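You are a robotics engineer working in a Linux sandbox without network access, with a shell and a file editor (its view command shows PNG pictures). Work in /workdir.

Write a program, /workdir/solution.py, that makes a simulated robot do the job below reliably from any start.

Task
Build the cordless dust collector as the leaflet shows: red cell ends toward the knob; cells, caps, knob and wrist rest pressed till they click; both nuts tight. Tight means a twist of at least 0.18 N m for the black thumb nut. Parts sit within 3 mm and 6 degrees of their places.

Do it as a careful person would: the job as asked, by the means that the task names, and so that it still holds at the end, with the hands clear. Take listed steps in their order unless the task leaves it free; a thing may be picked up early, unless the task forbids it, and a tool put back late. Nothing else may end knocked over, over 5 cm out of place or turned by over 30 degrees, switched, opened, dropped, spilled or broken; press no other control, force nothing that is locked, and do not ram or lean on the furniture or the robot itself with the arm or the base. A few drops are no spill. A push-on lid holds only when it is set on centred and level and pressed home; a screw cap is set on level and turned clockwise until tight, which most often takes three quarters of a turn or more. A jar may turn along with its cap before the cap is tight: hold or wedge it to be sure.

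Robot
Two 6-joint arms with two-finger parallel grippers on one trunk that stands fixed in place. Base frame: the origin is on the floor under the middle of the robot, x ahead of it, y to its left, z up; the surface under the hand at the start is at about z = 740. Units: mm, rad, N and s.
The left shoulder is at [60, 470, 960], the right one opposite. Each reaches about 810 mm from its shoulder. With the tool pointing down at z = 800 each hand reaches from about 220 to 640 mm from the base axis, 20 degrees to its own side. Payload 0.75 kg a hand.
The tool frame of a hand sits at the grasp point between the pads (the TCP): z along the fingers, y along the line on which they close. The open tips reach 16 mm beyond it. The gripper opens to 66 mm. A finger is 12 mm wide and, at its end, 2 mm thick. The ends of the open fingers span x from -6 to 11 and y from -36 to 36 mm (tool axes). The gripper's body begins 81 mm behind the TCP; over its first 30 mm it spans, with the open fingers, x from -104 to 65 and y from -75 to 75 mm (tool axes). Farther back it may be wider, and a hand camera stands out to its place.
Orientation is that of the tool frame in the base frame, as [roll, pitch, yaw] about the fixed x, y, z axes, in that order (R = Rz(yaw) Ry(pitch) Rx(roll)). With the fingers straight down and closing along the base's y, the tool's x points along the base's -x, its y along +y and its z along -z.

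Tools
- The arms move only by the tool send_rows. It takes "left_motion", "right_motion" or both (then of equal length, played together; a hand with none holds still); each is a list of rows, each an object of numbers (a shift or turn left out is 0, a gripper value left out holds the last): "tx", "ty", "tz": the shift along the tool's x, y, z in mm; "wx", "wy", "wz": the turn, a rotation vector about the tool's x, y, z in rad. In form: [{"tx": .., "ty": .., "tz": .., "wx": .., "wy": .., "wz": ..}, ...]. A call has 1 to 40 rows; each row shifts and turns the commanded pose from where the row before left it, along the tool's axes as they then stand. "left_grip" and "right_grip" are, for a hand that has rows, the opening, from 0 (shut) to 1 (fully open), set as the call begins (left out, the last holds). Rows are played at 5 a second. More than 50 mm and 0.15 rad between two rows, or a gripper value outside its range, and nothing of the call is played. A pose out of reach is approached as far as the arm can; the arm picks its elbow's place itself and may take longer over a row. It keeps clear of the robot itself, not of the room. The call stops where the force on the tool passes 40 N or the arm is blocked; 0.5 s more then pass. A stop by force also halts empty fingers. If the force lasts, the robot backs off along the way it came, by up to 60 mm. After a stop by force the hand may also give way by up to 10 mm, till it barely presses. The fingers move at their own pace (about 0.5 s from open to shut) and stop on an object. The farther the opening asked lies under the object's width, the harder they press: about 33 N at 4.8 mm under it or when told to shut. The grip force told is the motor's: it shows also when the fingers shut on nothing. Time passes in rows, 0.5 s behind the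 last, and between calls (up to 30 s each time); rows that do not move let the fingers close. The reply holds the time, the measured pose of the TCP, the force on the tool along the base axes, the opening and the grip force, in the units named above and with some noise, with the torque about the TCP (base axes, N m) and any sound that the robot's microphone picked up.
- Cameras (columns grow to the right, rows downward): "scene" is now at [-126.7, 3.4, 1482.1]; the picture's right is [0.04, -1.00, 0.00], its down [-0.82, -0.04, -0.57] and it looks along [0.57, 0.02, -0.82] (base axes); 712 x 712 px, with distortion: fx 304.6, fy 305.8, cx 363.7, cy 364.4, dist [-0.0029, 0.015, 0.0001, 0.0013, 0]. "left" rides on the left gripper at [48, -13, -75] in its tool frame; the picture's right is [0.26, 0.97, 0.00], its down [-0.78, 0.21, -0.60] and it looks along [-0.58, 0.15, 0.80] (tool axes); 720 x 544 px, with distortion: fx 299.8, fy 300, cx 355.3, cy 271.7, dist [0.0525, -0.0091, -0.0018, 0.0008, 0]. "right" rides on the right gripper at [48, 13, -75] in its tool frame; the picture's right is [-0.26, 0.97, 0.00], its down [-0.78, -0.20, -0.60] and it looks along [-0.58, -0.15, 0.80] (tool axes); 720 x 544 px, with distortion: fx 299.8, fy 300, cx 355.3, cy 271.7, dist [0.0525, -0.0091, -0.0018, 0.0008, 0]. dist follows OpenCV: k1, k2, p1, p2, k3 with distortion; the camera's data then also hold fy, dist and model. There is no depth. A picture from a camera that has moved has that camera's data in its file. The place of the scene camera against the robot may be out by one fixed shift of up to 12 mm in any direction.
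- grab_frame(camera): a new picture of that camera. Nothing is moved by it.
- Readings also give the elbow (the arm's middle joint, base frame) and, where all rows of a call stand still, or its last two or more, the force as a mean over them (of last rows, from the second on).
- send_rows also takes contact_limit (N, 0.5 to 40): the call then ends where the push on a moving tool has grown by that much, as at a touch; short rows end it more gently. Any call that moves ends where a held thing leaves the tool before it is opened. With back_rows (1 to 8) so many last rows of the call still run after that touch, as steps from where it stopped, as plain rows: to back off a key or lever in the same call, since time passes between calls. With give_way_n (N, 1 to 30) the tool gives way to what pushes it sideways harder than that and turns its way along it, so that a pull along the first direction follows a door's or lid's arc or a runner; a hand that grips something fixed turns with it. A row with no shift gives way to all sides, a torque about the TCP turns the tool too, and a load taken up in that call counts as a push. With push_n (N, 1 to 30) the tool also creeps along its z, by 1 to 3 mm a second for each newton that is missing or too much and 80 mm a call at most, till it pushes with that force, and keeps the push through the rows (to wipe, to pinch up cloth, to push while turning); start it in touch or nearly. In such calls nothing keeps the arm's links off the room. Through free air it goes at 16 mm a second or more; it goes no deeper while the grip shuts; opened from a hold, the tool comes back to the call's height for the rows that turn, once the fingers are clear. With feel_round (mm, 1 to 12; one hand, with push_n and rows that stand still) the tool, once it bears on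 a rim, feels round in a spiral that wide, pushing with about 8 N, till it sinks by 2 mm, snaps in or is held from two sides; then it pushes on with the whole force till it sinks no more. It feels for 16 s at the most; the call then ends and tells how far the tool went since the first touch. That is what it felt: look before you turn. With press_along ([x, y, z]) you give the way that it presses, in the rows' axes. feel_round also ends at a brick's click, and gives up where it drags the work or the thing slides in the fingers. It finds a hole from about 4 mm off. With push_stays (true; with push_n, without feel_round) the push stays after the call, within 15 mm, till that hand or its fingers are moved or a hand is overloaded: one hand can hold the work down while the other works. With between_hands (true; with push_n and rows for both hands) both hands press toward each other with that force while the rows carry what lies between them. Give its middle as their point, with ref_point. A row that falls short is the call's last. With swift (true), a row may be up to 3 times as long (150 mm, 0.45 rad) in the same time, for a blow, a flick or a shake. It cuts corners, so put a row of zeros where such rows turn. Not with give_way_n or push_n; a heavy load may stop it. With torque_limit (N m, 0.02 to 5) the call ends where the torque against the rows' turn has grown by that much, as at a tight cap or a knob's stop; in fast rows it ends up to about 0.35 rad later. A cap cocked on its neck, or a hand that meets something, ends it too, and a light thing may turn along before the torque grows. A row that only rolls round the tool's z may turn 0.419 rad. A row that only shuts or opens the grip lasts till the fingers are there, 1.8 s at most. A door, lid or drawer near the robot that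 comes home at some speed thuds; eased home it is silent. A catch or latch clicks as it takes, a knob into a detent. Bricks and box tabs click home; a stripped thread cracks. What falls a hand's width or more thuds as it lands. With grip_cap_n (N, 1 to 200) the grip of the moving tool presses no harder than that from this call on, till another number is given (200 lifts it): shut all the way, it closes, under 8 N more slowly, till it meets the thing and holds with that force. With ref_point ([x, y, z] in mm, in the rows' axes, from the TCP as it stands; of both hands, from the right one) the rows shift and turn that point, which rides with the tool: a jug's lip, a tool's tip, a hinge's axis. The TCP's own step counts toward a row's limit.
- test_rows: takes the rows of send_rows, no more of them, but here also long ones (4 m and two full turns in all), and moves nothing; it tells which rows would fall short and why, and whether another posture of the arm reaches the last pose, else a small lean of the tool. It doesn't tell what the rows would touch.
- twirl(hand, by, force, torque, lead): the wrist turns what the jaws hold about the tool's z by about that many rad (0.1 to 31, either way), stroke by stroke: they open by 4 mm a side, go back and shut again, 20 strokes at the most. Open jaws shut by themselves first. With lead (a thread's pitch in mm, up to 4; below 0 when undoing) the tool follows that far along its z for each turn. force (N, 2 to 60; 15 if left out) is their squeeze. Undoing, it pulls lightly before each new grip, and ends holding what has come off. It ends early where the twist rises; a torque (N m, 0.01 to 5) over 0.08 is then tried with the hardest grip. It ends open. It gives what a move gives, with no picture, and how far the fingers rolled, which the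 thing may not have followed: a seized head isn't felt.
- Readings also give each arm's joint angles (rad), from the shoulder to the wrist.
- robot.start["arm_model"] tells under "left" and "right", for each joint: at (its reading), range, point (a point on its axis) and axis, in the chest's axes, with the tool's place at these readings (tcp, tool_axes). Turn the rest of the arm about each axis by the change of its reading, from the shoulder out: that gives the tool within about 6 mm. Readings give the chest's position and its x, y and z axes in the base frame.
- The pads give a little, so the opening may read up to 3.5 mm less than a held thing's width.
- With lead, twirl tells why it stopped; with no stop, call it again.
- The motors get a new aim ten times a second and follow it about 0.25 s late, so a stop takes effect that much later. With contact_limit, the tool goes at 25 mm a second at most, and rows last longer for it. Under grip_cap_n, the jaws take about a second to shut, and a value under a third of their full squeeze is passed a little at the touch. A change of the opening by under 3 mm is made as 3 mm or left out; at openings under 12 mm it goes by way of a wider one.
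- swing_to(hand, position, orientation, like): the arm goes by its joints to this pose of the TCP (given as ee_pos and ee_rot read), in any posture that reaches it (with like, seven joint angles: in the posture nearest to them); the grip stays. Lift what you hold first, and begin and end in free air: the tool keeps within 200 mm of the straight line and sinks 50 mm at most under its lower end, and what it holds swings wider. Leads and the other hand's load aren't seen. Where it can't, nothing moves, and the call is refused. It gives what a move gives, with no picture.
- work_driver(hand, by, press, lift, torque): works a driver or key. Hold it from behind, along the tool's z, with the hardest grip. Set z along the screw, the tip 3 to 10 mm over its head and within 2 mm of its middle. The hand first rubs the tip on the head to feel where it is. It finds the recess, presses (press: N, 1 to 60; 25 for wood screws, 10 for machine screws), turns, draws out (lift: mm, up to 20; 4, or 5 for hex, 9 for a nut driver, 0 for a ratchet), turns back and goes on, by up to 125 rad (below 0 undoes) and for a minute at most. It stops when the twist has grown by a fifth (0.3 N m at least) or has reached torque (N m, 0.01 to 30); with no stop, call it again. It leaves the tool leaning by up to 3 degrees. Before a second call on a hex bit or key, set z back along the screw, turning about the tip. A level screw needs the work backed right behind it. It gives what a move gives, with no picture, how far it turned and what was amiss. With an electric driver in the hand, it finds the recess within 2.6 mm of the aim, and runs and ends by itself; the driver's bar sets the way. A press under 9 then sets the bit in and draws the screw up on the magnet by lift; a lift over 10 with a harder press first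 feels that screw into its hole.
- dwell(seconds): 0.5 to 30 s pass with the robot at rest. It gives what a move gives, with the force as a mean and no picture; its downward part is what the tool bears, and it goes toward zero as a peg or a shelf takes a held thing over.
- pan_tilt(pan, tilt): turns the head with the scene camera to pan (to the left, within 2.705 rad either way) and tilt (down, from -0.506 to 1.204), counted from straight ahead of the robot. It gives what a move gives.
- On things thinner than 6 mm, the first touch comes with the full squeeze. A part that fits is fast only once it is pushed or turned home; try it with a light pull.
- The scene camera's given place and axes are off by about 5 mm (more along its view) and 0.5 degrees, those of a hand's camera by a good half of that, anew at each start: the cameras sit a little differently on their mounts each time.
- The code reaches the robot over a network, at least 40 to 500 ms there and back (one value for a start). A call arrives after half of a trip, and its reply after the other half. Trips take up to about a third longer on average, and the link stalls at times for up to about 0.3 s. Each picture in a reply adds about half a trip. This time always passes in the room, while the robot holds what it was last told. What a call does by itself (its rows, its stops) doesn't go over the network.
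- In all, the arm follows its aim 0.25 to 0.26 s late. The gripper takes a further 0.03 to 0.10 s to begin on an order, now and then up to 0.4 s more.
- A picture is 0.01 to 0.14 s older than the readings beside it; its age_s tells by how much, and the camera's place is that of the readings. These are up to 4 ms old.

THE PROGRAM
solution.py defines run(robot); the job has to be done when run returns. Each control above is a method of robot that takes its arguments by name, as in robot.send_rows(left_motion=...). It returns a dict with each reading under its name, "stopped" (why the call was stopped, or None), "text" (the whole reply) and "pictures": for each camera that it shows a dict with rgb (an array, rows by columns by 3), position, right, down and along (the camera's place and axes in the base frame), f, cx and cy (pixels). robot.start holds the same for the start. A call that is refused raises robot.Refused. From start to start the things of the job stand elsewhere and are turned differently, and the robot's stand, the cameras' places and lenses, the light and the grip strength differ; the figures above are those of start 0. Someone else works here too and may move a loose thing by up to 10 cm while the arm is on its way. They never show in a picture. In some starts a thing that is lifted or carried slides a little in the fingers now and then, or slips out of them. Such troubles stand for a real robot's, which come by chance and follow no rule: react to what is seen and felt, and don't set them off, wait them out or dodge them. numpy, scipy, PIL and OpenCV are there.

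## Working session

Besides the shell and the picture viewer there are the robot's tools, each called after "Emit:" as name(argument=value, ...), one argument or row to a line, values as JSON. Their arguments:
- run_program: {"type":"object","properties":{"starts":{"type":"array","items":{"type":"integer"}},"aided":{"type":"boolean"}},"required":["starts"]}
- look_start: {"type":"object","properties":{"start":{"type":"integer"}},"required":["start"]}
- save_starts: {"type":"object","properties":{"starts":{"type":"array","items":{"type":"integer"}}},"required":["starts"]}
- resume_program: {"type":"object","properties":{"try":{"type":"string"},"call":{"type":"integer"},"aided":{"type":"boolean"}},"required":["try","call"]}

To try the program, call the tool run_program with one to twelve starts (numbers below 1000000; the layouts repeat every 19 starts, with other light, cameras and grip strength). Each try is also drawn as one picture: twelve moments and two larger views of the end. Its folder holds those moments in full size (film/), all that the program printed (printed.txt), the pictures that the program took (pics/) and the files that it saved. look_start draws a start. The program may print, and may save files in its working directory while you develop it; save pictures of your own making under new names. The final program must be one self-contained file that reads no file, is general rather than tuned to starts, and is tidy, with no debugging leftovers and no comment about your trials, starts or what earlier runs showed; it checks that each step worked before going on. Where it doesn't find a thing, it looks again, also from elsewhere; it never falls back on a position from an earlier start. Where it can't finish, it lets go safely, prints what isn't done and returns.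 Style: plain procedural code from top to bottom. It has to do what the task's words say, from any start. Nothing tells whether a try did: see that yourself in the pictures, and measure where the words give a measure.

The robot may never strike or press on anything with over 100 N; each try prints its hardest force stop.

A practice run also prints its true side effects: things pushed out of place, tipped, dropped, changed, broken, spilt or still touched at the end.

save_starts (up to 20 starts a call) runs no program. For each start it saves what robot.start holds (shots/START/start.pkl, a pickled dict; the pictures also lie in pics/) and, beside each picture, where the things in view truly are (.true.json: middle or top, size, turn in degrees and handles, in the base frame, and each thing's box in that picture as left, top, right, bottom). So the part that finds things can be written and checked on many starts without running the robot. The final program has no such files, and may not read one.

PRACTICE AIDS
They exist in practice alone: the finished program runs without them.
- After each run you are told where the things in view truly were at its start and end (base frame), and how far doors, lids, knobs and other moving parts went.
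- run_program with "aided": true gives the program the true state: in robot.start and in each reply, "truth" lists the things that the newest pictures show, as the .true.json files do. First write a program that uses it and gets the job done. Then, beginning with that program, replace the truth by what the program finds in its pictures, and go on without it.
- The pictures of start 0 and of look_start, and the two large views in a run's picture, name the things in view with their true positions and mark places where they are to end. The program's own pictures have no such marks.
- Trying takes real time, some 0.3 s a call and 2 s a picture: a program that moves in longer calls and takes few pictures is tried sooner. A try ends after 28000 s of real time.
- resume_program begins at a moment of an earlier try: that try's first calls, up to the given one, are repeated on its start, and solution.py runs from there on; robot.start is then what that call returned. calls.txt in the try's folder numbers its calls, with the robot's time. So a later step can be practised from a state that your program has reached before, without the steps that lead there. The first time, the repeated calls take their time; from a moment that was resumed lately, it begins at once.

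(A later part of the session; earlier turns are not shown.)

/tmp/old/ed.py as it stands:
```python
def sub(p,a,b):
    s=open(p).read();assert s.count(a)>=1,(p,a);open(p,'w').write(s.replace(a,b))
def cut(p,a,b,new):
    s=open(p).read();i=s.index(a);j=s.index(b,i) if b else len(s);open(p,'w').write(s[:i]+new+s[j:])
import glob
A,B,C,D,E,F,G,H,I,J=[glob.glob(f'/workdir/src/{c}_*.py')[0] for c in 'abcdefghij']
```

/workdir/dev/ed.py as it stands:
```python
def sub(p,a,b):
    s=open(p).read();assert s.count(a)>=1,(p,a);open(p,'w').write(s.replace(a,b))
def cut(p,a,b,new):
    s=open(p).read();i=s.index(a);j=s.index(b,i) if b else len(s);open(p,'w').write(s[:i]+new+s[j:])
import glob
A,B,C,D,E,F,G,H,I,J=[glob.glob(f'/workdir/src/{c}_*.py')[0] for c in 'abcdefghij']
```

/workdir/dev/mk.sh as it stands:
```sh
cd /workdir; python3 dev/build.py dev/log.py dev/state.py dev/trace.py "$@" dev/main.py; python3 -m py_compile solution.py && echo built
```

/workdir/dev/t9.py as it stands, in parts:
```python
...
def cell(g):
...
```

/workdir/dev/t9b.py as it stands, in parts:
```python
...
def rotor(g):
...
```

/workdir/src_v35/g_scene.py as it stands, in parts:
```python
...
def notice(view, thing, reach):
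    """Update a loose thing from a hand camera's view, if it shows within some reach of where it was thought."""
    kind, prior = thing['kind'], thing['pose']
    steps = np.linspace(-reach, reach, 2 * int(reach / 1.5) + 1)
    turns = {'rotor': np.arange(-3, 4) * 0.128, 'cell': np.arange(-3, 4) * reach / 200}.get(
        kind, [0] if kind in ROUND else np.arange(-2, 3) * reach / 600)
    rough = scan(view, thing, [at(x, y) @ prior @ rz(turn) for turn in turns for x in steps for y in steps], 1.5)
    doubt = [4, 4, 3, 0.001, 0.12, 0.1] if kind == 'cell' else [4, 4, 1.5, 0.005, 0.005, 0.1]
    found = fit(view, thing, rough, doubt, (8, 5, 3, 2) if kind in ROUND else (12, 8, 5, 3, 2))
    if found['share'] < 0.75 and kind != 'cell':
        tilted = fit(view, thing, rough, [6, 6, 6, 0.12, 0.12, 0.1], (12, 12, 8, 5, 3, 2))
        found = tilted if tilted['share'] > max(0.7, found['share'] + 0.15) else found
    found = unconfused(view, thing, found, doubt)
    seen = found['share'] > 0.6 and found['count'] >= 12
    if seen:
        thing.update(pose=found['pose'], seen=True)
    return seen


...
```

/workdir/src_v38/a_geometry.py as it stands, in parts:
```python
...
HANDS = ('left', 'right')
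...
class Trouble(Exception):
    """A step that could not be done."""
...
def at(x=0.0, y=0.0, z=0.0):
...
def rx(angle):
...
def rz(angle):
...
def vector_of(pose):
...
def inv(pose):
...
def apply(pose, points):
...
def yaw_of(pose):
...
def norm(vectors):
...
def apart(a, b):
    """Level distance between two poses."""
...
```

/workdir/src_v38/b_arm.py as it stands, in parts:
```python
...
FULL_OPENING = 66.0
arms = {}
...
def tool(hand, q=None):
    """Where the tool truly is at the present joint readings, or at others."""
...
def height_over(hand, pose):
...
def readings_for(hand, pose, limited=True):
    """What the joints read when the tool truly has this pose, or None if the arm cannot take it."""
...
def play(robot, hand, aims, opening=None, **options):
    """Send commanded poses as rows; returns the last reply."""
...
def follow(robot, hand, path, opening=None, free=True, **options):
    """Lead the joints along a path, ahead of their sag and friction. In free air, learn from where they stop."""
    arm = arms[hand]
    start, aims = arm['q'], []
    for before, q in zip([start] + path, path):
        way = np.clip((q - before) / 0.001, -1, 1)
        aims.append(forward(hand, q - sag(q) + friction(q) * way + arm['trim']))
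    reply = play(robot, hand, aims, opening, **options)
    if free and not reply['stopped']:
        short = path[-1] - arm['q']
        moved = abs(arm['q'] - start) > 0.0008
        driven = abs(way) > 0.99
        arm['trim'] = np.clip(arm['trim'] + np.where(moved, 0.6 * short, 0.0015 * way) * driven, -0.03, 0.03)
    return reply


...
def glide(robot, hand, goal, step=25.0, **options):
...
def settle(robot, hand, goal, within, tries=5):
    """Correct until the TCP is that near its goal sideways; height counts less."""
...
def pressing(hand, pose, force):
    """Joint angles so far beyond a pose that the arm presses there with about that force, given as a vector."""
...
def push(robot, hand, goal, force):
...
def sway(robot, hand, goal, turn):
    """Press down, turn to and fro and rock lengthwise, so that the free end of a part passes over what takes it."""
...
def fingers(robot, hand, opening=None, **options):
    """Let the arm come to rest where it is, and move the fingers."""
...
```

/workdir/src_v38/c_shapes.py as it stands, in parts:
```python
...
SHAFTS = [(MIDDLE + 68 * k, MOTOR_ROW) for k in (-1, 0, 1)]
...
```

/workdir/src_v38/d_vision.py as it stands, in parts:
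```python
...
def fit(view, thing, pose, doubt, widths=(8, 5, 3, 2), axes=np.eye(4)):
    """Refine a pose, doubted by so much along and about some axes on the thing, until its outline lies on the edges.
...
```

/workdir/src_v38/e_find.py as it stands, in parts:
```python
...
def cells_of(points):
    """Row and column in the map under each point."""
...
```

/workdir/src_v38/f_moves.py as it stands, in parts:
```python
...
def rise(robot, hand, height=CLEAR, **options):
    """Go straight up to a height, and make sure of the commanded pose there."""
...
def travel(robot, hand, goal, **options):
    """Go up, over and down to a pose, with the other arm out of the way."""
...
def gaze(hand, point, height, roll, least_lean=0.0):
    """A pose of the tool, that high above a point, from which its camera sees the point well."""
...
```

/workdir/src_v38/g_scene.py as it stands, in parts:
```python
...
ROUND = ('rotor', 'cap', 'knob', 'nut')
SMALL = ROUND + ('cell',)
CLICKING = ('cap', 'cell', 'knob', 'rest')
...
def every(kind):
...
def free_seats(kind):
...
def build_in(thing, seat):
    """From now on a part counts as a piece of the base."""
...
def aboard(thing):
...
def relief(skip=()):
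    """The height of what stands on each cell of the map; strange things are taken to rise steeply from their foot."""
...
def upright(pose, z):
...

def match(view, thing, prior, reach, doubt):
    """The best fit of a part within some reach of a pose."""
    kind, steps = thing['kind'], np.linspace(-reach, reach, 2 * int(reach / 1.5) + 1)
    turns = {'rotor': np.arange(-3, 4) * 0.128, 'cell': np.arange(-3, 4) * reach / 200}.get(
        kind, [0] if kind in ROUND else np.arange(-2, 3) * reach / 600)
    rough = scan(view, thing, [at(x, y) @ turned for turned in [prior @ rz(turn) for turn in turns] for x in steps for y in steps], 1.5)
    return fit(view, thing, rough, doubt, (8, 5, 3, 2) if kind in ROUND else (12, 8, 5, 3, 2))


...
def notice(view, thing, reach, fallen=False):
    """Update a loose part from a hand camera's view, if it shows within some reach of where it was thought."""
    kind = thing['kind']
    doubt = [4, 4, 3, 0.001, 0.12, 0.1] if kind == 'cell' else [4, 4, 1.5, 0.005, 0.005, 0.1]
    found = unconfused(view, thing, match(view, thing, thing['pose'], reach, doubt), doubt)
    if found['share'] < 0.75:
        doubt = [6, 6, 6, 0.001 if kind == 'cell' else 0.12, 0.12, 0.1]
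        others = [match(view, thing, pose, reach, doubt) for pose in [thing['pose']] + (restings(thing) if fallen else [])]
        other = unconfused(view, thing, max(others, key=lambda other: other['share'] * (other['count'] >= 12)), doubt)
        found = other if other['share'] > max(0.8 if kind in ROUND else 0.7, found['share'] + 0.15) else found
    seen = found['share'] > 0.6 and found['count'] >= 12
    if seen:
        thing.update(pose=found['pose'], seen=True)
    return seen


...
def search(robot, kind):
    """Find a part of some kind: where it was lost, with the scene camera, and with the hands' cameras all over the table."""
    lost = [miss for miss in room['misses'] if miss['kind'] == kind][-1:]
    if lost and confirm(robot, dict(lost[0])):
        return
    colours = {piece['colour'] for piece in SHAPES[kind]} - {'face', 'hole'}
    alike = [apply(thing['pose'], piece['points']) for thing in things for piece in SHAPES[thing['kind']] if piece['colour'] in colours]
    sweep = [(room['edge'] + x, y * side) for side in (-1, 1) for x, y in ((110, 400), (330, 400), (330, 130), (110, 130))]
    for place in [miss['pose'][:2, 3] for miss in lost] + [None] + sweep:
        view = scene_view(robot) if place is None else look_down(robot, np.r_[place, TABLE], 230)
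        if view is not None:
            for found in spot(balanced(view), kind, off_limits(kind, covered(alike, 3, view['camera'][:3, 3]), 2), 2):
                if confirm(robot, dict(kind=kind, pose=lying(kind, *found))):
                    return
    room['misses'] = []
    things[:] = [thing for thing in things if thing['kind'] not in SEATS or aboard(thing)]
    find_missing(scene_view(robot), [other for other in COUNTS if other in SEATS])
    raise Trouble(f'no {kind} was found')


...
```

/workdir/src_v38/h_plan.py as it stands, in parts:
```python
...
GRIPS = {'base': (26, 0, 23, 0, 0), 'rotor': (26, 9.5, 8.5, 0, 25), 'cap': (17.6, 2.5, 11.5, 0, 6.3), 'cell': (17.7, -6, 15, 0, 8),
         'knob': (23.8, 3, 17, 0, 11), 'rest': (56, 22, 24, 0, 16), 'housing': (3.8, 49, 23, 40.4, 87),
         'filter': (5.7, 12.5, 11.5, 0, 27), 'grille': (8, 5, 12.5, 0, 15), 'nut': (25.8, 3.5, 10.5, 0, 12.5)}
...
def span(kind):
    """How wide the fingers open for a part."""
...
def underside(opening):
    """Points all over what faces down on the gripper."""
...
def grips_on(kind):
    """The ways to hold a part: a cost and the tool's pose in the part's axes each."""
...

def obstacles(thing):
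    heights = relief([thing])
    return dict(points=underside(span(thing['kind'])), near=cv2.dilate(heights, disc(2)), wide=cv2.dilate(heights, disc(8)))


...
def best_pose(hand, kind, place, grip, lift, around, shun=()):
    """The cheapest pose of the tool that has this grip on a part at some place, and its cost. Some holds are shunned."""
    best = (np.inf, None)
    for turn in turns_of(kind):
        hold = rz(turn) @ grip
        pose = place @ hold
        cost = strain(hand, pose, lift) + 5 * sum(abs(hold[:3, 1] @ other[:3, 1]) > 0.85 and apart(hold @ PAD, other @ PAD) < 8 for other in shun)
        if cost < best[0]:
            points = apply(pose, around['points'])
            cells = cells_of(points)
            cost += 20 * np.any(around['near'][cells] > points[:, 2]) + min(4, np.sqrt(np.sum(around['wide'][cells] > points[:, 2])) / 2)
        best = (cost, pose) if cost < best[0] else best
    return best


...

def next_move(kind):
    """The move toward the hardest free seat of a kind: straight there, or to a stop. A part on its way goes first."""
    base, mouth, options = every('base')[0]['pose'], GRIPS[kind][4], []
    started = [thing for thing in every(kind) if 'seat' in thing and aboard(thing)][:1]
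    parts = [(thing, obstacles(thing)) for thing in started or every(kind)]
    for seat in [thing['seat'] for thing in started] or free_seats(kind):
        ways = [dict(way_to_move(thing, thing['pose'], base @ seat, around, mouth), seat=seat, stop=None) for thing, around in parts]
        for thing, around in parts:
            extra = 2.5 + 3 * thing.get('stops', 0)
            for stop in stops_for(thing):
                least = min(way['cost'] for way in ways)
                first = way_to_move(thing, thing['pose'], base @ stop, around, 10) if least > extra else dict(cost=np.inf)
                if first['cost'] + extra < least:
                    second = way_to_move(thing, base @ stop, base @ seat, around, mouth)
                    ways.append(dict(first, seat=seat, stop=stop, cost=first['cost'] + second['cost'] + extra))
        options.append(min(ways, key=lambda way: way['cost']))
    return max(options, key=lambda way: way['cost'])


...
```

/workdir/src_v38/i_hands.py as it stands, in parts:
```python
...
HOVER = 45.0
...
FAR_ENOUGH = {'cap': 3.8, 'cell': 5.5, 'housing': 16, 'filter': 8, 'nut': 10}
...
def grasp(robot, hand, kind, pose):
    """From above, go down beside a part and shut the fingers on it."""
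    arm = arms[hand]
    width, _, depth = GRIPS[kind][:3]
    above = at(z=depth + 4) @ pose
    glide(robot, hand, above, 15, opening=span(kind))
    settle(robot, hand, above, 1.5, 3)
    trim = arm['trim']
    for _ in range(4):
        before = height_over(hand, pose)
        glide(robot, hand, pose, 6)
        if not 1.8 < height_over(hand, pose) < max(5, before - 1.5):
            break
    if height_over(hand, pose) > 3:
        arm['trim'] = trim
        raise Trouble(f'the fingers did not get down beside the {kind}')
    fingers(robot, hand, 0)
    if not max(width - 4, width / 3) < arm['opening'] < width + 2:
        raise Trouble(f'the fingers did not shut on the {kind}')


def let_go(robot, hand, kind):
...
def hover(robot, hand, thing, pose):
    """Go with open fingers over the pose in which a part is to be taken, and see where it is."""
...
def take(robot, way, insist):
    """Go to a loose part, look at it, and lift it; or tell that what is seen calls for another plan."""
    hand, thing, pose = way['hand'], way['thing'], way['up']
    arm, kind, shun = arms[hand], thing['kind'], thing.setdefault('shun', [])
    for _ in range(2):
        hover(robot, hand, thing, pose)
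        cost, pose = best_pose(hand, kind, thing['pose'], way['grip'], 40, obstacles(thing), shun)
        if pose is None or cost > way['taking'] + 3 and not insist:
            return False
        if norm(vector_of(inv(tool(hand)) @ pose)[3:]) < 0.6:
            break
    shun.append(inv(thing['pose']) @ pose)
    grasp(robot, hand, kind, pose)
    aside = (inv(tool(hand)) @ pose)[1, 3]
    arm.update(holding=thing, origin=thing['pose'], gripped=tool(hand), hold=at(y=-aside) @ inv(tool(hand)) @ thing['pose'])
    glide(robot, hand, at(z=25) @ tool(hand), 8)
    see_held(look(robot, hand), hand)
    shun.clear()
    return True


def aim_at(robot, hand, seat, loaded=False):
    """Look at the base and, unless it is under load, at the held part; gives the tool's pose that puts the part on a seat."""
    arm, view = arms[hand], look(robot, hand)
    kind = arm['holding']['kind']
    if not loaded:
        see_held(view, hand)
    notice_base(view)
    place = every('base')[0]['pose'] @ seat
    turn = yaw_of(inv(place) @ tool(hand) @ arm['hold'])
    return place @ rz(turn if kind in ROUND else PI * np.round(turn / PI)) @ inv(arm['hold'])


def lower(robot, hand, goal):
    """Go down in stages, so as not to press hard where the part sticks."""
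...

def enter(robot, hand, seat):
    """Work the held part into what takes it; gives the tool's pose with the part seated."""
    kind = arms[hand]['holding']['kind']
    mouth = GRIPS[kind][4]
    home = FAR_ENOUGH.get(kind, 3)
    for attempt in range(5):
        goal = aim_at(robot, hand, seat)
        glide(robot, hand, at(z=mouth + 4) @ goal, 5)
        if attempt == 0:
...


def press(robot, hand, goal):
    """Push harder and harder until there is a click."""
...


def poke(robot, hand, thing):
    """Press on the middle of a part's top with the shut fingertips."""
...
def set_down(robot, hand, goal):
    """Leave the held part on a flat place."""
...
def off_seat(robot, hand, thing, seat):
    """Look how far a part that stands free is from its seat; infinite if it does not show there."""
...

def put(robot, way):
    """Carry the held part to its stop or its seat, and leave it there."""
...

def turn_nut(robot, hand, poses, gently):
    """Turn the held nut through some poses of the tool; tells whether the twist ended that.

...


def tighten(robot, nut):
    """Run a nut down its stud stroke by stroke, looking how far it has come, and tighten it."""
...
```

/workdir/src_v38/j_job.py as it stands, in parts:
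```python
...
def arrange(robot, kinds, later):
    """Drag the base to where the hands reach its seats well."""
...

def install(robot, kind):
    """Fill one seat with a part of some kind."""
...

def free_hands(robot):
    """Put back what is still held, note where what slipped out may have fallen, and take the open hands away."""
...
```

```bash
cd /workdir/dev && cat > e39.py <<'E'
from ed import *
sub(B,"""        arm['trim'] = np.clip(arm['trim'] + np.where(moved, 0.6 * short, 0.0015 * way) * driven, -0.03, 0.03)
""","""        trim = arm['trim'] + np.where(moved, 0.6 * short, 0.0015 * way) * driven
        arm['trim'] = trim / max(1, abs(trim).max() / 0.03)
""")
# ---- scene
sub(G,'''def match(view, thing, prior, reach, doubt):''','''def occupied(thing, pose):
    """Whether a pose of a part lies in another one that is known, or in a bare motor, which looks like a rotor."""
    base, kind = every('base')[0], thing['kind']
    places = [other['pose'] for other in every(kind) if other is not thing and other.get('seen')]
    places += [base['pose'] @ seat for other, seat in base.get('parts', []) if other == kind]
    places += [base['pose'] @ at(*spot, -3) for spot in SHAFTS if kind == 'rotor']
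    core = [(x, 0, 0) for x in (range(-24, 25, 8) if kind == 'cell' else [0])]
    return any(norm(apply(pose, core)[:, None] - apply(place, core)).min() < 11 for place in places)


def match(view, thing, prior, reach, doubt):''')
sub(G,"""    return fit(view, thing, rough, doubt, (8, 5, 3, 2) if kind in ROUND else (12, 8, 5, 3, 2))
""","""    found = fit(view, thing, rough, doubt, (8, 5, 3, 2) if kind in ROUND else (12, 8, 5, 3, 2))
    return dict(found, share=0.0) if occupied(thing, found['pose']) else found
""")
sub(G,"max(0.8 if kind in ROUND else 0.7, found['share'] + 0.15)","max(0.7 if other['count'] > 45 else 0.8, found['share'] + 0.15)")
sub(G,"""    raise Trouble(f'no {kind} was found')
""","")
sub(G,'''"""Find a part of some kind: where it was lost,''','''"""Look for a part of some kind: where it was lost,''')
# ---- plan
sub(H,"""def obstacles(thing):
    heights = relief([thing])
    return dict(points=underside(span(thing['kind'])),""","""def obstacles(thing, opening=None):
    heights = relief([thing])
    return dict(points=underside(opening or span(thing['kind'])),""")
sub(H,"""+ 5 * sum(abs(hold""","""+ 8 * sum(abs(hold""")
sub(H,"""            cells = cells_of(points)
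            cost += 20 * np.any(around['near'][cells] > points[:, 2]) + min(4, np.sqrt(np.sum(around['wide'][cells] > points[:, 2])) / 2)
""","""            near, wide = [np.sqrt(np.sum(around[margin][cells_of(points)] > points[:, 2])) for margin in ('near', 'wide')]
            cost += (min(25, 10 + 1.5 * near) if near else 0) + min(4, wide / 2)
""")
cut(H,"def next_move(kind):","        ways = [dict(way_to_move",'''def next_move(kind):
    """The move toward the hardest free seat of a kind: straight there, or to a stop. A part that lies on the base goes first."""
    base, mouth, options = every('base')[0]['pose'], GRIPS[kind][4], []
    started = [thing for thing in every(kind) if aboard(thing)][:1]
    parts = [(thing, obstacles(thing)) for thing in started or every(kind)]
    meant = [seat for seat in free_seats(kind) for thing in started if 'seat' in thing and apart(seat, thing['seat']) < 10]
    for seat in meant or free_seats(kind):
''')
sub(H,"    return max(options, key=lambda way: way['cost'])","    return (min if started else max)(options, key=lambda way: way['cost'])")
# ---- hands
cut(I,"    trim = arm['trim']\n    for _ in range(4):","    fingers(robot, hand, 0)",'''    trim = arm['trim']
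    for _ in range(6):
        before = height_over(hand, pose)
        glide(robot, hand, at(z=0 if before < 13 else before - 10) @ pose, 6, free=before < 13)
        if not 1.8 < height_over(hand, pose) < max(5, before - 1.5):
            break
    if height_over(hand, pose) > 3:
        arm['trim'] = trim
        glide(robot, hand, at(z=10) @ above, 15, free=False)
        raise Trouble(f'the fingers did not get down beside the {kind}')
''')
sub(I,"""        if norm(vector_of(inv(tool(hand)) @ pose)[3:]) < 0.6:
            break
""","""        if abs(readings_for(hand, pose) - arm['q'])[3:].max() < 0.6:
            break
    else:
        travel(robot, hand, at(z=HOVER) @ pose)
""")
sub(I,'''def aim_at(robot''','''def draw_out(robot, cell):
    """Straddle the top of a cell that lies against something, and draw it sideways into the open."""
    place, around = upright(cell['pose'], cell['pose'][2, 3]), obstacles(cell, 12)
    beside = np.mgrid[-30:31:5, 10:36:3, 0:1].reshape(3, -1).T
    side = min((-1, 1), key=lambda side: around['near'][cells_of(apply(place, beside * [1, side, 1]))].mean())
    ways = []
    for hand in HANDS:
        for cost, grip in grips_on('cell'):
            effort, pose = best_pose(hand, 'cell', place, rx(-0.35 * side) @ at(z=12.5) @ grip, 40, around)
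            ways.append((3 * cost + effort, hand, pose))
    _, hand, pose = min(ways, key=lambda way: way[0])
    if pose is None:
        raise Trouble('the cell is out of reach')
    hover(robot, hand, cell, pose)
    pose, away = at(*(cell['pose'] - place)[:3, 3]) @ pose, side * place[:3, 1]
    glide(robot, hand, at(z=10) @ pose, 10, opening=12)
    settle(robot, hand, at(z=7) @ pose, 1, 3)
    glide(robot, hand, at(z=-1) @ pose, 3, free=False)
    first = tool(hand)
    follow(robot, hand, [pressing(hand, at(*step * away) @ pose, step / 12 * away - [0, 0, 3]) for step in range(0, 19, 2)], free=False)
    cell['pose'] = at(*(tool(hand) - first)[:2, 3]) @ cell['pose']
    cell['shun'].clear()
    fingers(robot, hand)
    rise(robot, hand, tool(hand)[2, 3] + HOVER)


def aim_at(robot''')
cut(I,"def enter(robot, hand, seat):","def press(robot",'''def work_in(robot, hand, seat, goal, reach):
    """From just above a seat, feel within some reach for the way in; gives the tool's pose with the part seated, or None."""
    arm = arms[hand]
    kind = arm['holding']['kind']
    mouth = GRIPS[kind][4]
    glide(robot, hand, at(z=mouth - 2) @ goal, 2.5, free=False)
    push(robot, hand, at(z=mouth - 2) @ goal, 5)
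    if height_over(hand, goal) > mouth - 2.5 and not arm['clicked']:
        play(robot, hand, [arm['aim']] * 3, push_n=8, feel_round=reach, press_along=(-tool(hand)[2, :3]).tolist())
        goal = goal if arm['clicked'] else aim_at(robot, hand, seat, loaded=True)
    for turn in (0, 0.04, 0.06):
        if arm['clicked'] or height_over(hand, goal) > mouth - 2.5 or apart(tool(hand), goal) > (10 if kind in SMALL else 16):
            break
        if turn:
            sway(robot, hand, at(z=height_over(hand, goal) - 2) @ goal, turn)
        lower(robot, hand, goal)
        if height_over(hand, goal) < FAR_ENOUGH.get(kind, 3):
            return goal
    return goal if arm['clicked'] else None


def enter(robot, hand, seat):
    """Bring the held part over a seat and into it; gives the tool's pose with the part seated."""
    kind = arms[hand]['holding']['kind']
    mouth = GRIPS[kind][4]
    for attempt in range(5):
        goal = aim_at(robot, hand, seat)
        glide(robot, hand, at(z=mouth + 4) @ goal, 5)
        if attempt == 0:
            goal = aim_at(robot, hand, seat)
        settle(robot, hand, at(z=mouth + 3) @ goal, 0.6, 3)
        seated = work_in(robot, hand, seat, goal, 3 + attempt % 3) if apart(tool(hand), goal) < 6 else None
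        if seated is not None:
            return seated
        glide(robot, hand, at(z=mouth + 10) @ goal, 5, free=False)
        rise(robot, hand, 0)
    raise Trouble(f'the {kind} does not go in')


''')
cut(I,"def put(robot, way):","def turn_nut",'''def sits_well(robot, hand, thing, seat):
    """Look whether a part is on its seat; if it does not seem so, from other sides too."""
    for roll in (0.8, -0.8):
        if off_seat(robot, hand, thing, seat) < 2.6:
            return True
        pose = gaze(hand, (every('base')[0]['pose'] @ seat)[:3, 3], 130, roll)
        if pose is not None:
            travel(robot, hand, pose, opening=FULL_OPENING)
    return off_seat(robot, hand, thing, seat) < 2.6


def put(robot, way):
    """Carry the held part to its stop or its seat, and leave it there."""
    hand, thing, seat = way['hand'], way['thing'], way['seat']
    arm, kind, base = arms[hand], thing['kind'], every('base')[0]
    thing['seat'] = seat
    if way['stop'] is not None:
        travel(robot, hand, at(z=25) @ way['down'])
        set_down(robot, hand, aim_at(robot, hand, way['stop']))
        thing['stops'] = thing.get('stops', 0) + 1
        return
    travel(robot, hand, at(z=GRIPS[kind][4] + 14) @ way['down'])
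    arm['clicked'] = False
    goal = enter(robot, hand, seat)
    thing['pose'] = tool(hand) @ arm['hold']
    seat = seat @ rz(yaw_of(inv(base['pose'] @ seat) @ thing['pose']) if kind in ROUND else 0)
    if kind in CLICKING:
        press(robot, hand, goal)
    else:
        push(robot, hand, goal, 4)
    let_go(robot, hand, kind)
    if kind == 'nut':
        thing['threaded'] = True
        return
    for _ in range(2):
        if kind in CLICKING and not arm['clicked'] and off_seat(robot, hand, thing, seat) < 8:
            poke(robot, hand, thing)
    if not (arm['clicked'] if kind in CLICKING else sits_well(robot, hand, thing, seat)):
        raise Trouble(f'the {kind} is not home')
    build_in(thing, seat)


''')
cut(J,"def install(robot, kind):","def free_hands",'''def advance(robot, kind, insist):
    """Bring a loose part of some kind a step nearer to its seat."""
    if not every(kind):
        raise Trouble(f'no {kind} was found')
    way = next_move(kind)
    if way['cost'] == np.inf and free_seats('housing'):
        arrange(robot, [kind], ())
        way = next_move(kind)
    if way['cost'] == np.inf:
        raise Trouble(f'the {kind} is out of reach')
    shun = way['thing'].get('shun')
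    if kind == 'cell' and shun and (way['taking'] > 26 or len(shun) > 3):
        draw_out(robot, way['thing'])
    elif take(robot, way, insist):
        put(robot, way)


def install(robot, kind):
    """Fill one seat with a part of some kind."""
    free = len(free_seats(kind))
    if len(every(kind)) < free:
        search(robot, kind)
    for turn in range(10):
        threaded = [thing for thing in every(kind) if thing.get('threaded')]
        if threaded:
            tighten(robot, threaded[0])
        else:
            advance(robot, kind, insist=turn % 3 == 2)
        if len(free_seats(kind)) < free:
            return
    raise Trouble(f'the {kind} cannot be brought to its place')


''')
E
python3 e39.py && cd .. && bash dev/mk.sh && cat dev/p26.sh && ls runs/038_start50/cp_*
```

```text
built
cd /workdir/dev; (python3 t26.py 0 1 2 3 4 5 6 7 8 9 > /tmp/a.txt 2>&1 &  python3 t26.py 10 11 12 13 14 15 16 17 18 > /tmp/b.txt 2>&1; wait); cat /tmp/a.txt /tmp/b.txt
runs/038_start50/cp_161.pkl
runs/038_start50/cp_28.pkl
runs/038_start50/cp_315.pkl
runs/038_start50/cp_359.pkl
runs/038_start50/cp_43.pkl
runs/038_start50/cp_431.pkl
runs/038_start50/cp_469.pkl
runs/038_start50/cp_512.pkl
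runs/038_start50/cp_574.pkl
runs/038_start50/cp_712.pkl
runs/038_start50/cp_92.pkl
```

```bash
cd /workdir; ls; wc -l src/*.py; ls runs | tail -20
```

```text
__pycache__
dev
pics
runs
shots
solution.py
src
src_v35
src_v38
start0
v.png
v1.png
v2.png
v3.png
   80 src/a_geometry.py
  197 src/b_arm.py
  103 src/c_shapes.py
  241 src/d_vision.py
  136 src/e_find.py
  168 src/f_moves.py
  257 src/g_scene.py
  208 src/h_plan.py
  361 src/i_hands.py
  104 src/j_job.py
 1855 total
035_start41
035_start43
035_start44
035_start45
035_start46
035_start47
035_start48
035_start49
035_start50
035_start51
035_start55
036_start46
038_start41
038_start43
038_start45
038_start46
038_start49
038_start50
038_start51
038_start55
```

```bash
cd /workdir; cat src/a_*.py src/b_*.py src/c_*.py
```

```text
"""Build the cordless dust collector with two soft arms and their cameras.

The scene camera finds the parts roughly. Shape models fitted to the hand cameras' pictures place them exactly, on the
table and in the fingers, and pictures of the base calibrate the arms. Poses are 4 x 4 matrices in mm and rad.
"""
import cv2
import numpy as np
from scipy.optimize import least_squares
from scipy.spatial import ConvexHull
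from scipy.spatial.transform import Rotation

HANDS = ('left', 'right')
TABLE = 740.0
PI = np.pi


class Trouble(Exception):
    """A step that could not be done."""


# ---------------------------------------------------------------- poses

def at(x=0.0, y=0.0, z=0.0):
    return np.array([[1, 0, 0, x], [0, 1, 0, y], [0, 0, 1, z], [0, 0, 0, 1.0]])


def rx(angle):
    c, s = np.cos(angle), np.sin(angle)
    return np.array([[1, 0, 0, 0], [0, c, -s, 0], [0, s, c, 0], [0, 0, 0, 1.0]])


def ry(angle):
    c, s = np.cos(angle), np.sin(angle)
    return np.array([[c, 0, s, 0], [0, 1, 0, 0], [-s, 0, c, 0], [0, 0, 0, 1.0]])


def rz(angle):
    c, s = np.cos(angle), np.sin(angle)
    return np.array([[c, -s, 0, 0], [s, c, 0, 0], [0, 0, 1, 0], [0, 0, 0, 1.0]])


def pose_of(vector):
    """Pose from a shift and a rotation vector."""
    pose = at(*vector[:3])
    pose[:3, :3] = cv2.Rodrigues(np.array(vector[3:], float))[0]
    return pose


def vector_of(pose):
    return np.r_[pose[:3, 3], Rotation.from_matrix(pose[:3, :3]).as_rotvec()]


def inv(pose):
    back = np.eye(4)
    back[:3, :3] = pose[:3, :3].T
    back[:3, 3] = -pose[:3, :3].T @ pose[:3, 3]
    return back


def apply(pose, points):
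    return np.asarray(points, float) @ pose[:3, :3].T + pose[:3, 3]


def yaw_of(pose):
    return np.arctan2(pose[1, 0], pose[0, 0])


def wrap(angle):
    return (angle + PI) % (2 * PI) - PI


def norm(vectors):
    return np.linalg.norm(vectors, axis=-1)


def apart(a, b):
    """Level distance between two poses."""
    return norm(a[:2, 3] - b[:2, 3])


# ---------------------------------------------------------------- arms

SHOULDER = {'left': np.array([60, 470, 960.0]), 'right': np.array([60, -470, 960.0])}
SIDE = {'left': -1, 'right': 1}
UPPER_ARM, FOREARM, WRIST = (59.55, 0, 300.0), 300.0, 199.8
LOWEST = np.array([-2.9, -1.7, 0.30, -2.0, 0.22, -2.97])
HIGHEST = np.array([2.9, 1.18, 2.9, 2.0, 2.12, 2.97])
STIFFNESS = np.array([43, 265, 227, 10, 37, 10.4])
FULL_OPENING = 66.0

arms = {}


def joint_frames(hand, q):
    s = SIDE[hand]
    frames = [at(*SHOULDER[hand])]
    for link in (rz(s * q[0]), ry(q[1]) @ at(*UPPER_ARM), ry(q[2]) @ at(z=FOREARM), rz(s * q[3]), ry(q[4]),
                 rz(s * q[5]) @ at(z=WRIST)):
        frames.append(frames[-1] @ link)
    return frames


def forward(hand, q):
    return joint_frames(hand, q)[-1]


def joints_for(hand, pose):
    """Joint angles with the elbow up and the wrist bent down, or None out of reach."""
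    x, y, z = pose[:3, 3] - WRIST * pose[:3, 2] - SHOULDER[hand]
    upper, crank = np.hypot(UPPER_ARM[0], UPPER_ARM[2]), np.arctan2(UPPER_ARM[0], UPPER_ARM[2])
    cosine = (x * x + y * y + z * z - upper ** 2 - FOREARM ** 2) / (2 * upper * FOREARM)
    if abs(cosine) > 1:
        return None
    waist, bend = np.arctan2(y, x), np.arccos(cosine)
    lift = np.arctan2(np.hypot(x, y), z) - np.arctan2(FOREARM * np.sin(bend), upper + FOREARM * cosine)
    m = (rz(waist) @ ry(lift + bend)).T[:3, :3] @ pose[:3, :3]
    s = SIDE[hand]
    return np.array([s * waist, lift - crank, bend + crank, s * np.arctan2(m[1, 2], m[0, 2]),
                     np.arccos(np.clip(m[2, 2], -1, 1)), s * np.arctan2(m[2, 1], -m[2, 0])])


def jacobian(hand, q):
    """Motion of the TCP (m, rad) per joint."""
    frames, s = joint_frames(hand, q), SIDE[hand]
    axes = np.array([s * f[:3, 2] if j in (0, 3, 5) else f[:3, 1] for j, f in enumerate(frames[:6])])
    levers = (frames[6][:3, 3] - np.array([f[:3, 3] for f in frames[:6]])) / 1000
    return np.c_[np.cross(axes, levers), axes].T


def tool(hand, q=None):
    """Where the tool truly is at the present joint readings, or at others."""
    arm = arms[hand]
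    return at(*arm['shift']) @ forward(hand, (arm['q'] if q is None else q) + arm['offset'])


def height_over(hand, pose):
    return tool(hand)[2, 3] - pose[2, 3]


def readings_for(hand, pose, limited=True):
    """What the joints read when the tool truly has this pose, or None if the arm cannot take it."""
    q = joints_for(hand, at(*-arms[hand]['shift']) @ pose)
    if q is None:
        return None
    q = q - arms[hand]['offset']
    return q if not limited or np.all((q > LOWEST) & (q < HIGHEST)) else None


def note(reply):
    for hand, arm in arms.items():
        pose = at(*reply[hand + '_ee_pos'])
        pose[:3, :3] = Rotation.from_euler('xyz', reply[hand + '_ee_rot']).as_matrix()
        q = joints_for(hand, pose)
        arm['q'] = np.delete(reply[hand + '_joint angles'], 2) if q is None else q
        arm['opening'] = reply[hand + '_opening']
        arm['force'] = np.array(reply[hand + '_wrist_force'])
    return reply


def sag(q):
    return np.array([0, 6.0 + 20 * np.sin(q[1] + 0.2), 11, 0, 1, 0]) / 1000


def friction(q):
    """How far each joint's aim has to lead before the joint moves."""
    return np.array([3.0, 7.4 + 8.5 * np.sin(q[1] + 0.2), 7.5, 4.0, 3.8, 6.5]) / 1000


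def at_rest(hand, force=(0, 0, 0)):
    """The commanded pose that keeps an arm where it is, pressing with some force."""
    q = arms[hand]['q']
    return forward(hand, q - sag(q) + arms[hand]['trim'] + jacobian(hand, q)[:3].T @ force / STIFFNESS)


def swing(robot, hand, q):
    """Go through free air by the joints; afterwards the commanded pose is known exactly."""
    arm = arms[hand]
    aim = forward(hand, q - sag(q))
    try:
        note(robot.swing_to(hand=hand, position=aim[:3, 3].tolist(), like=np.insert(q, 2, 0).tolist(),
                            orientation=Rotation.from_matrix(aim[:3, :3]).as_euler('xyz').tolist()))
        arm.update(aim=aim, trim=np.zeros(6), synced=True)
    except robot.Refused:
        arm['aim'] = at_rest(hand)


def play(robot, hand, aims, opening=None, **options):
    """Send commanded poses as rows; returns the last reply."""
    arm = arms[hand]
    rows, last = [], arm['aim']
    for aim in aims:
        step = vector_of(inv(last) @ aim)
        count = int(max(norm(step[:3]) / 48, norm(step[3:]) / 0.145)) + 1
        start = last
        for i in range(1, count + 1):
            pose = start @ pose_of(step * i / count)
            rows.append(dict(zip(('tx', 'ty', 'tz', 'wx', 'wy', 'wz'), vector_of(inv(last) @ pose).tolist())))
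            last = pose
    if opening is not None:
        options[hand + '_grip'] = float(np.clip(opening / FULL_OPENING, 0, 1))
    for i in range(0, len(rows), 40):
        reply = note(robot.send_rows(**{hand + '_motion': rows[i:i + 40]}, **options))
        arm['clicked'] |= 'heard: snap' in reply['text']
        arm['aim'] = last
        if reply['stopped'] or 'push_n' in options:
            arm.update(aim=at_rest(hand), synced=False)
            break
        if 'out of reach' in reply['text']:
            arm.update(aim=at_rest(hand, -arm['force'] * [0, 0, 1]), synced=False)
            break
    if arm['holding'] is not None and 'left the tool' in str(reply['stopped']):
        raise Trouble(f'the {arm["holding"]["kind"]} slipped out')
    return reply


def follow(robot, hand, path, opening=None, free=True, **options):
    """Lead the joints along a path, ahead of their sag and friction. In free air, learn from where they stop."""
    arm = arms[hand]
    start, aims = arm['q'], []
    for before, q in zip([start] + path, path):
        way = np.clip((q - before) / 0.001, -1, 1)
        aims.append(forward(hand, q - sag(q) + friction(q) * way + arm['trim']))
    reply = play(robot, hand, aims, opening, **options)
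    if free and not reply['stopped']:
        short = path[-1] - arm['q']
        moved = abs(arm['q'] - start) > 0.0008
        driven = abs(way) > 0.99
        trim = arm['trim'] + np.where(moved, 0.6 * short, 0.0015 * way) * driven
        arm['trim'] = trim / max(1, abs(trim).max() / 0.03)
    return reply


def line(hand, goal, step):
    """Joint readings along the straight way to a pose."""
    start = tool(hand)
    change = vector_of(inv(start) @ goal)
    count = int(max(norm(change[:3]) / step, norm(change[3:]) / 0.1)) + 1
    path = [readings_for(hand, start @ pose_of(change * i / count), False) for i in range(1, count + 1)]
    if any(q is None for q in path):
        raise Trouble('a pose is out of reach')
    return list(np.unwrap([arms[hand]['q']] + path, axis=0)[1:])


def glide(robot, hand, goal, step=25.0, **options):
    return follow(robot, hand, line(hand, goal, step), **options)


def settle(robot, hand, goal, within, tries=5):
    """Correct until the TCP is that near its goal sideways; height counts less."""
    for _ in range(tries):
        if norm((goal[:3, 3] - tool(hand)[:3, 3]) * [1, 1, 0.35]) < within:
            break
        glide(robot, hand, goal)


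def pressing(hand, pose, force):
    """Joint angles so far beyond a pose that the arm presses there with about that force, given as a vector."""
    q = line(hand, pose, 100)[-1]
    return q + jacobian(hand, q)[:3].T @ force / STIFFNESS


def push(robot, hand, goal, force):
    return follow(robot, hand, [pressing(hand, goal, [0, 0, -force * share]) for share in (1 / 3, 2 / 3, 1)], free=False)


def sway(robot, hand, goal, turn):
    """Press down, turn to and fro and rock lengthwise, so that the free end of a part passes over what takes it."""
    pad, along = at(*(goal @ PAD)[:3, 3]), goal[:3, 0] * [1, 1, 0]
    return follow(robot, hand, [pressing(hand, pad @ rz(turn * np.sin(3 * t)) @ inv(pad) @ goal, 2.5 * np.sin(t) * along - [0, 0, 5])
                                for t in np.linspace(0, 2 * PI, 39)], free=False)


def fingers(robot, hand, opening=None, **options):
    """Let the arm come to rest where it is, and move the fingers."""
    return play(robot, hand, [at_rest(hand)] * 3, opening, **options)


# ---------------------------------------------------------------- shapes, as sets of convex solids

def solid(points, colour, traced=True):
    """A convex solid; its outline is looked for in pictures if it is traced."""
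    points = np.array(points, float)
    hull = ConvexHull(points)
    planes = hull.equations
    face, corner = np.nonzero(hull.neighbors > np.arange(len(planes))[:, None])
    sides = np.stack([planes[face], planes[hull.neighbors[face, corner]]], 1)
    ends = points[np.c_[hull.simplices[face, (corner + 1) % 3], hull.simplices[face, (corner + 2) % 3]]]
    bent = (sides[:, 0, :3] * sides[:, 1, :3]).sum(1) < 0.9999
    centre = (points.min(0) + points.max(0)) / 2
    return dict(planes=np.unique(planes.round(5), axis=0), ends=ends[bent], sides=sides[bent], colour=colour,
                traced=traced, points=points[hull.vertices], centre=centre, radius=norm(points - centre).max())


def block(x, y, levels, colour, traced=True):
    """A solid round (x, y) with rectangular sections, given as (half length, half width, height)."""
    return solid([(x + a * i, y + b * j, z) for a, b, z in levels for i in (-1, 1) for j in (-1, 1)], colour, traced)


def box(x, y, half_x, half_y, low, high, colour, traced=True):
    return block(x, y, [(half_x, half_y, low), (half_x, half_y, high)], colour, traced)


def rings(x, y, levels, count=32):
    return [(x + r * np.cos(a), y + r * np.sin(a), z) for r, z in levels for a in np.arange(count) * 2 * PI / count]


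def drum(x, y, radius, low, high, colour, traced=True):
    return solid(rings(x, y, [(radius, low), (radius, high)], 48 if radius > 20 else 32), colour, traced)


MOTOR_ROW, CELL_ROW, MIDDLE = 40.0, -54.0, -18.0
SHAFTS = [(MIDDLE + 68 * k, MOTOR_ROW) for k in (-1, 0, 1)]
STUDS = [(MIDDLE + 112.5 * k, MOTOR_ROW) for k in (-1, 1)]
BAYS = [(MIDDLE + 74 * k, CELL_ROW) for k in (-1, 0, 1)]
SPINDLE = (126.0, CELL_ROW)
PLATE = 20.0
SLOT_PITCH = 6.98


def base_shape():
    """The origin is the middle of the plate's top, x points to the knob and y to the motors."""
    shape = [block(0, 0, [(145, 90, -3.4), (144, 89, -1), (141.6, 86.6, 0)], 'white'),
             box(0, 0, 145, 90, -PLATE, -3.4, 'white', False), drum(*SPINDLE, 3, 0, 10, 'steel', False)]
    for x, y in SHAFTS:
        shape += [drum(x, y, 30.7, 0, 0.2, 'dark'), drum(x, y, 15.1, 0, 0.9, 'steel'),
                  drum(x, y, 13, 0, 11.5, 'grey', False), drum(x, y, 3, 0, 36, 'grey', False)]
    for x, y in BAYS:
        shape += [box(x + 12, -73, 3.85, 1.05, 0, 0.1, 'red'), box(x + 12, -73, 1.05, 3.85, 0, 0.1, 'red')]
        for clip in (x - 24, x + 24):
            shape += [box(clip, y, 2.85, 12.23, 0, 3.5, 'dark')]
            shape += [box(clip, y + side, 2.85, 1.31, 0, 12.85, 'dark') for side in (-10.92, 10.92)]
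    for k in (-1, 1):
        shape += [box(MIDDLE + 37 * k, CELL_ROW, 2.25, 7.65, 0, 17.6, 'dark'),
                  box(MIDDLE + 114.4 * k, CELL_ROW, 3.9, 24.13, 0, 15.8, 'dark')]
    return shape + [drum(x, y, 2.9, 0, 86.5, 'steel') for x, y in STUDS]


def dome(radius, height, across, up, colour):
    levels = [(radius - across * (1 - np.cos(t)), height - up * (1 - np.sin(t))) for t in np.linspace(0, PI / 2, 6)]
    return [solid(rings(0, 0, [(radius, 0)] + levels, 24), colour)]


def frame(outer_x, outer_y, inner_x, inner_y, low, high, colour):
    return [piece for k in (-0.5, 0.5) for piece in
            (box(0, k * (outer_y + inner_y), outer_x, (outer_y - inner_y) / 2, low, high, colour),
             box(k * (outer_x + inner_x), 0, (outer_x - inner_x) / 2, outer_y, low, high, colour))]


BLADE = [(x, y, z - t) for x, y, z in ((12, 3.76, 8.16), (12, -3.05, -0.6), (29.2, 9.79, 5.66), (29.5, -9.79, 2.74)) for t in (0, 1)]
CUSHION = [(120 - 6.8 * (1 - np.cos(t)), 27 - 6.8 * (1 - np.cos(t)), 46 - 7.8 * (1 - np.sin(t))) for t in np.linspace(0, PI / 2, 4)]

# A part's origin is the middle of its foot; that of a cell lies on its axis, with x toward the red end.
SHAPES = {
    'base': base_shape(),
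    'tray': frame(166.8, 134, 162.8, 130, 0, 12.3, 'face') + [box(0, 0, 165, 132, 0, 4, 'face', False)],
    'rotor': [drum(0, 0, 12.98, 0, 17.9, 'dark'), drum(0, 0, 13, 17.9, 18, 'face'), drum(0, 0, 3.27, 18, 18.05, 'hole')]
             + [solid(apply(rz(k * 2 * PI / 7), BLADE), 'dark') for k in range(7)],
    'cap': dome(8.8, 14, 5.1, 5.05, 'orange'),
    'cell': [solid(apply(ry(PI / 2), rings(0, 0, [(8.2, -32.5), (8.83, -31.8), (8.83, 19.6)])), 'green'),
             solid(apply(ry(PI / 2), rings(0, 0, [(8.83, 19.6), (8.83, 30.1), (8.2, 30.8)])), 'red')],
    'knob': dome(11.9, 19.7, 6.4, 7.0, 'mint'),
    'rest': [box(0, 0, 121.5, 28, 0.5, 34.9, 'grey'), block(0, 0, [(120, 27, 34.9)] + CUSHION, 'pink')],
    'housing': frame(122, 42.3, 103, 38.5, 0.5, 71.9, 'mint') + frame(122, 42.3, 103, 38.5, 71.9, 72, 'face')
               + [piece for k in (-1, 1) for piece in (drum(112.5 * k, 0, 3.65, 72, 72.05, 'hole'), box(0, 36.4 * k, 103, 2.5, 42, 45.5, 'mint'))],
    'filter': frame(101.2, 37, 96.8, 33.7, 0.8, 11.1, 'blue') + [box(0, 0, 21.6, 2.85, 9, 24, 'blue'), box(0, 0, 100, 35, 1, 8, 'grey', False)],
    'grille': [box(0, 0, 122.3, 42.4, 0, 2.3, 'steel'), box(0, 0, 100, 4.7, 0, 2.5, 'steel'), box(0, 0, 19.3, 2.8, 2.3, 17.3, 'grey')]
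              + [box(SLOT_PITCH * k, 0, 1.45, 35.3, 2.3, 2.35, 'dark', k % 4 == 2) for k in range(-14, 15)]
              + [drum(112.5 * k, 0, 3.65, 2.3, 2.35, 'face') for k in (-1, 1)],
    'nut': [drum(0, 0, 12.9, 1.9, 14, 'dark'), drum(0, 0, 3.25, 14, 14.05, 'hole')]}

# A finger in the tool's axes, y counted from its pad.
FINGER_TIP = [(-1.94, 0, 17.29), (7.76, 0, 17.29), (7.76, 2.48, 17.29), (-1.94, 2.48, 17.29)]
FINGER = FINGER_TIP + [(-26.14, 6.67, -50), (17.94, 23.03, -32), (17, 5, -32), (-18, 23, -32)]
FINGER_ROOT = [(x, y, z) for x, z in ((-27, -50), (21, -32), (31, -50), (24, -68), (-27, -68)) for y in (8, 25)]


def finger_points(points, opening, side):
    return (np.array(points, float) + [0, opening / 2, 0]) * [1, side, 1]
```

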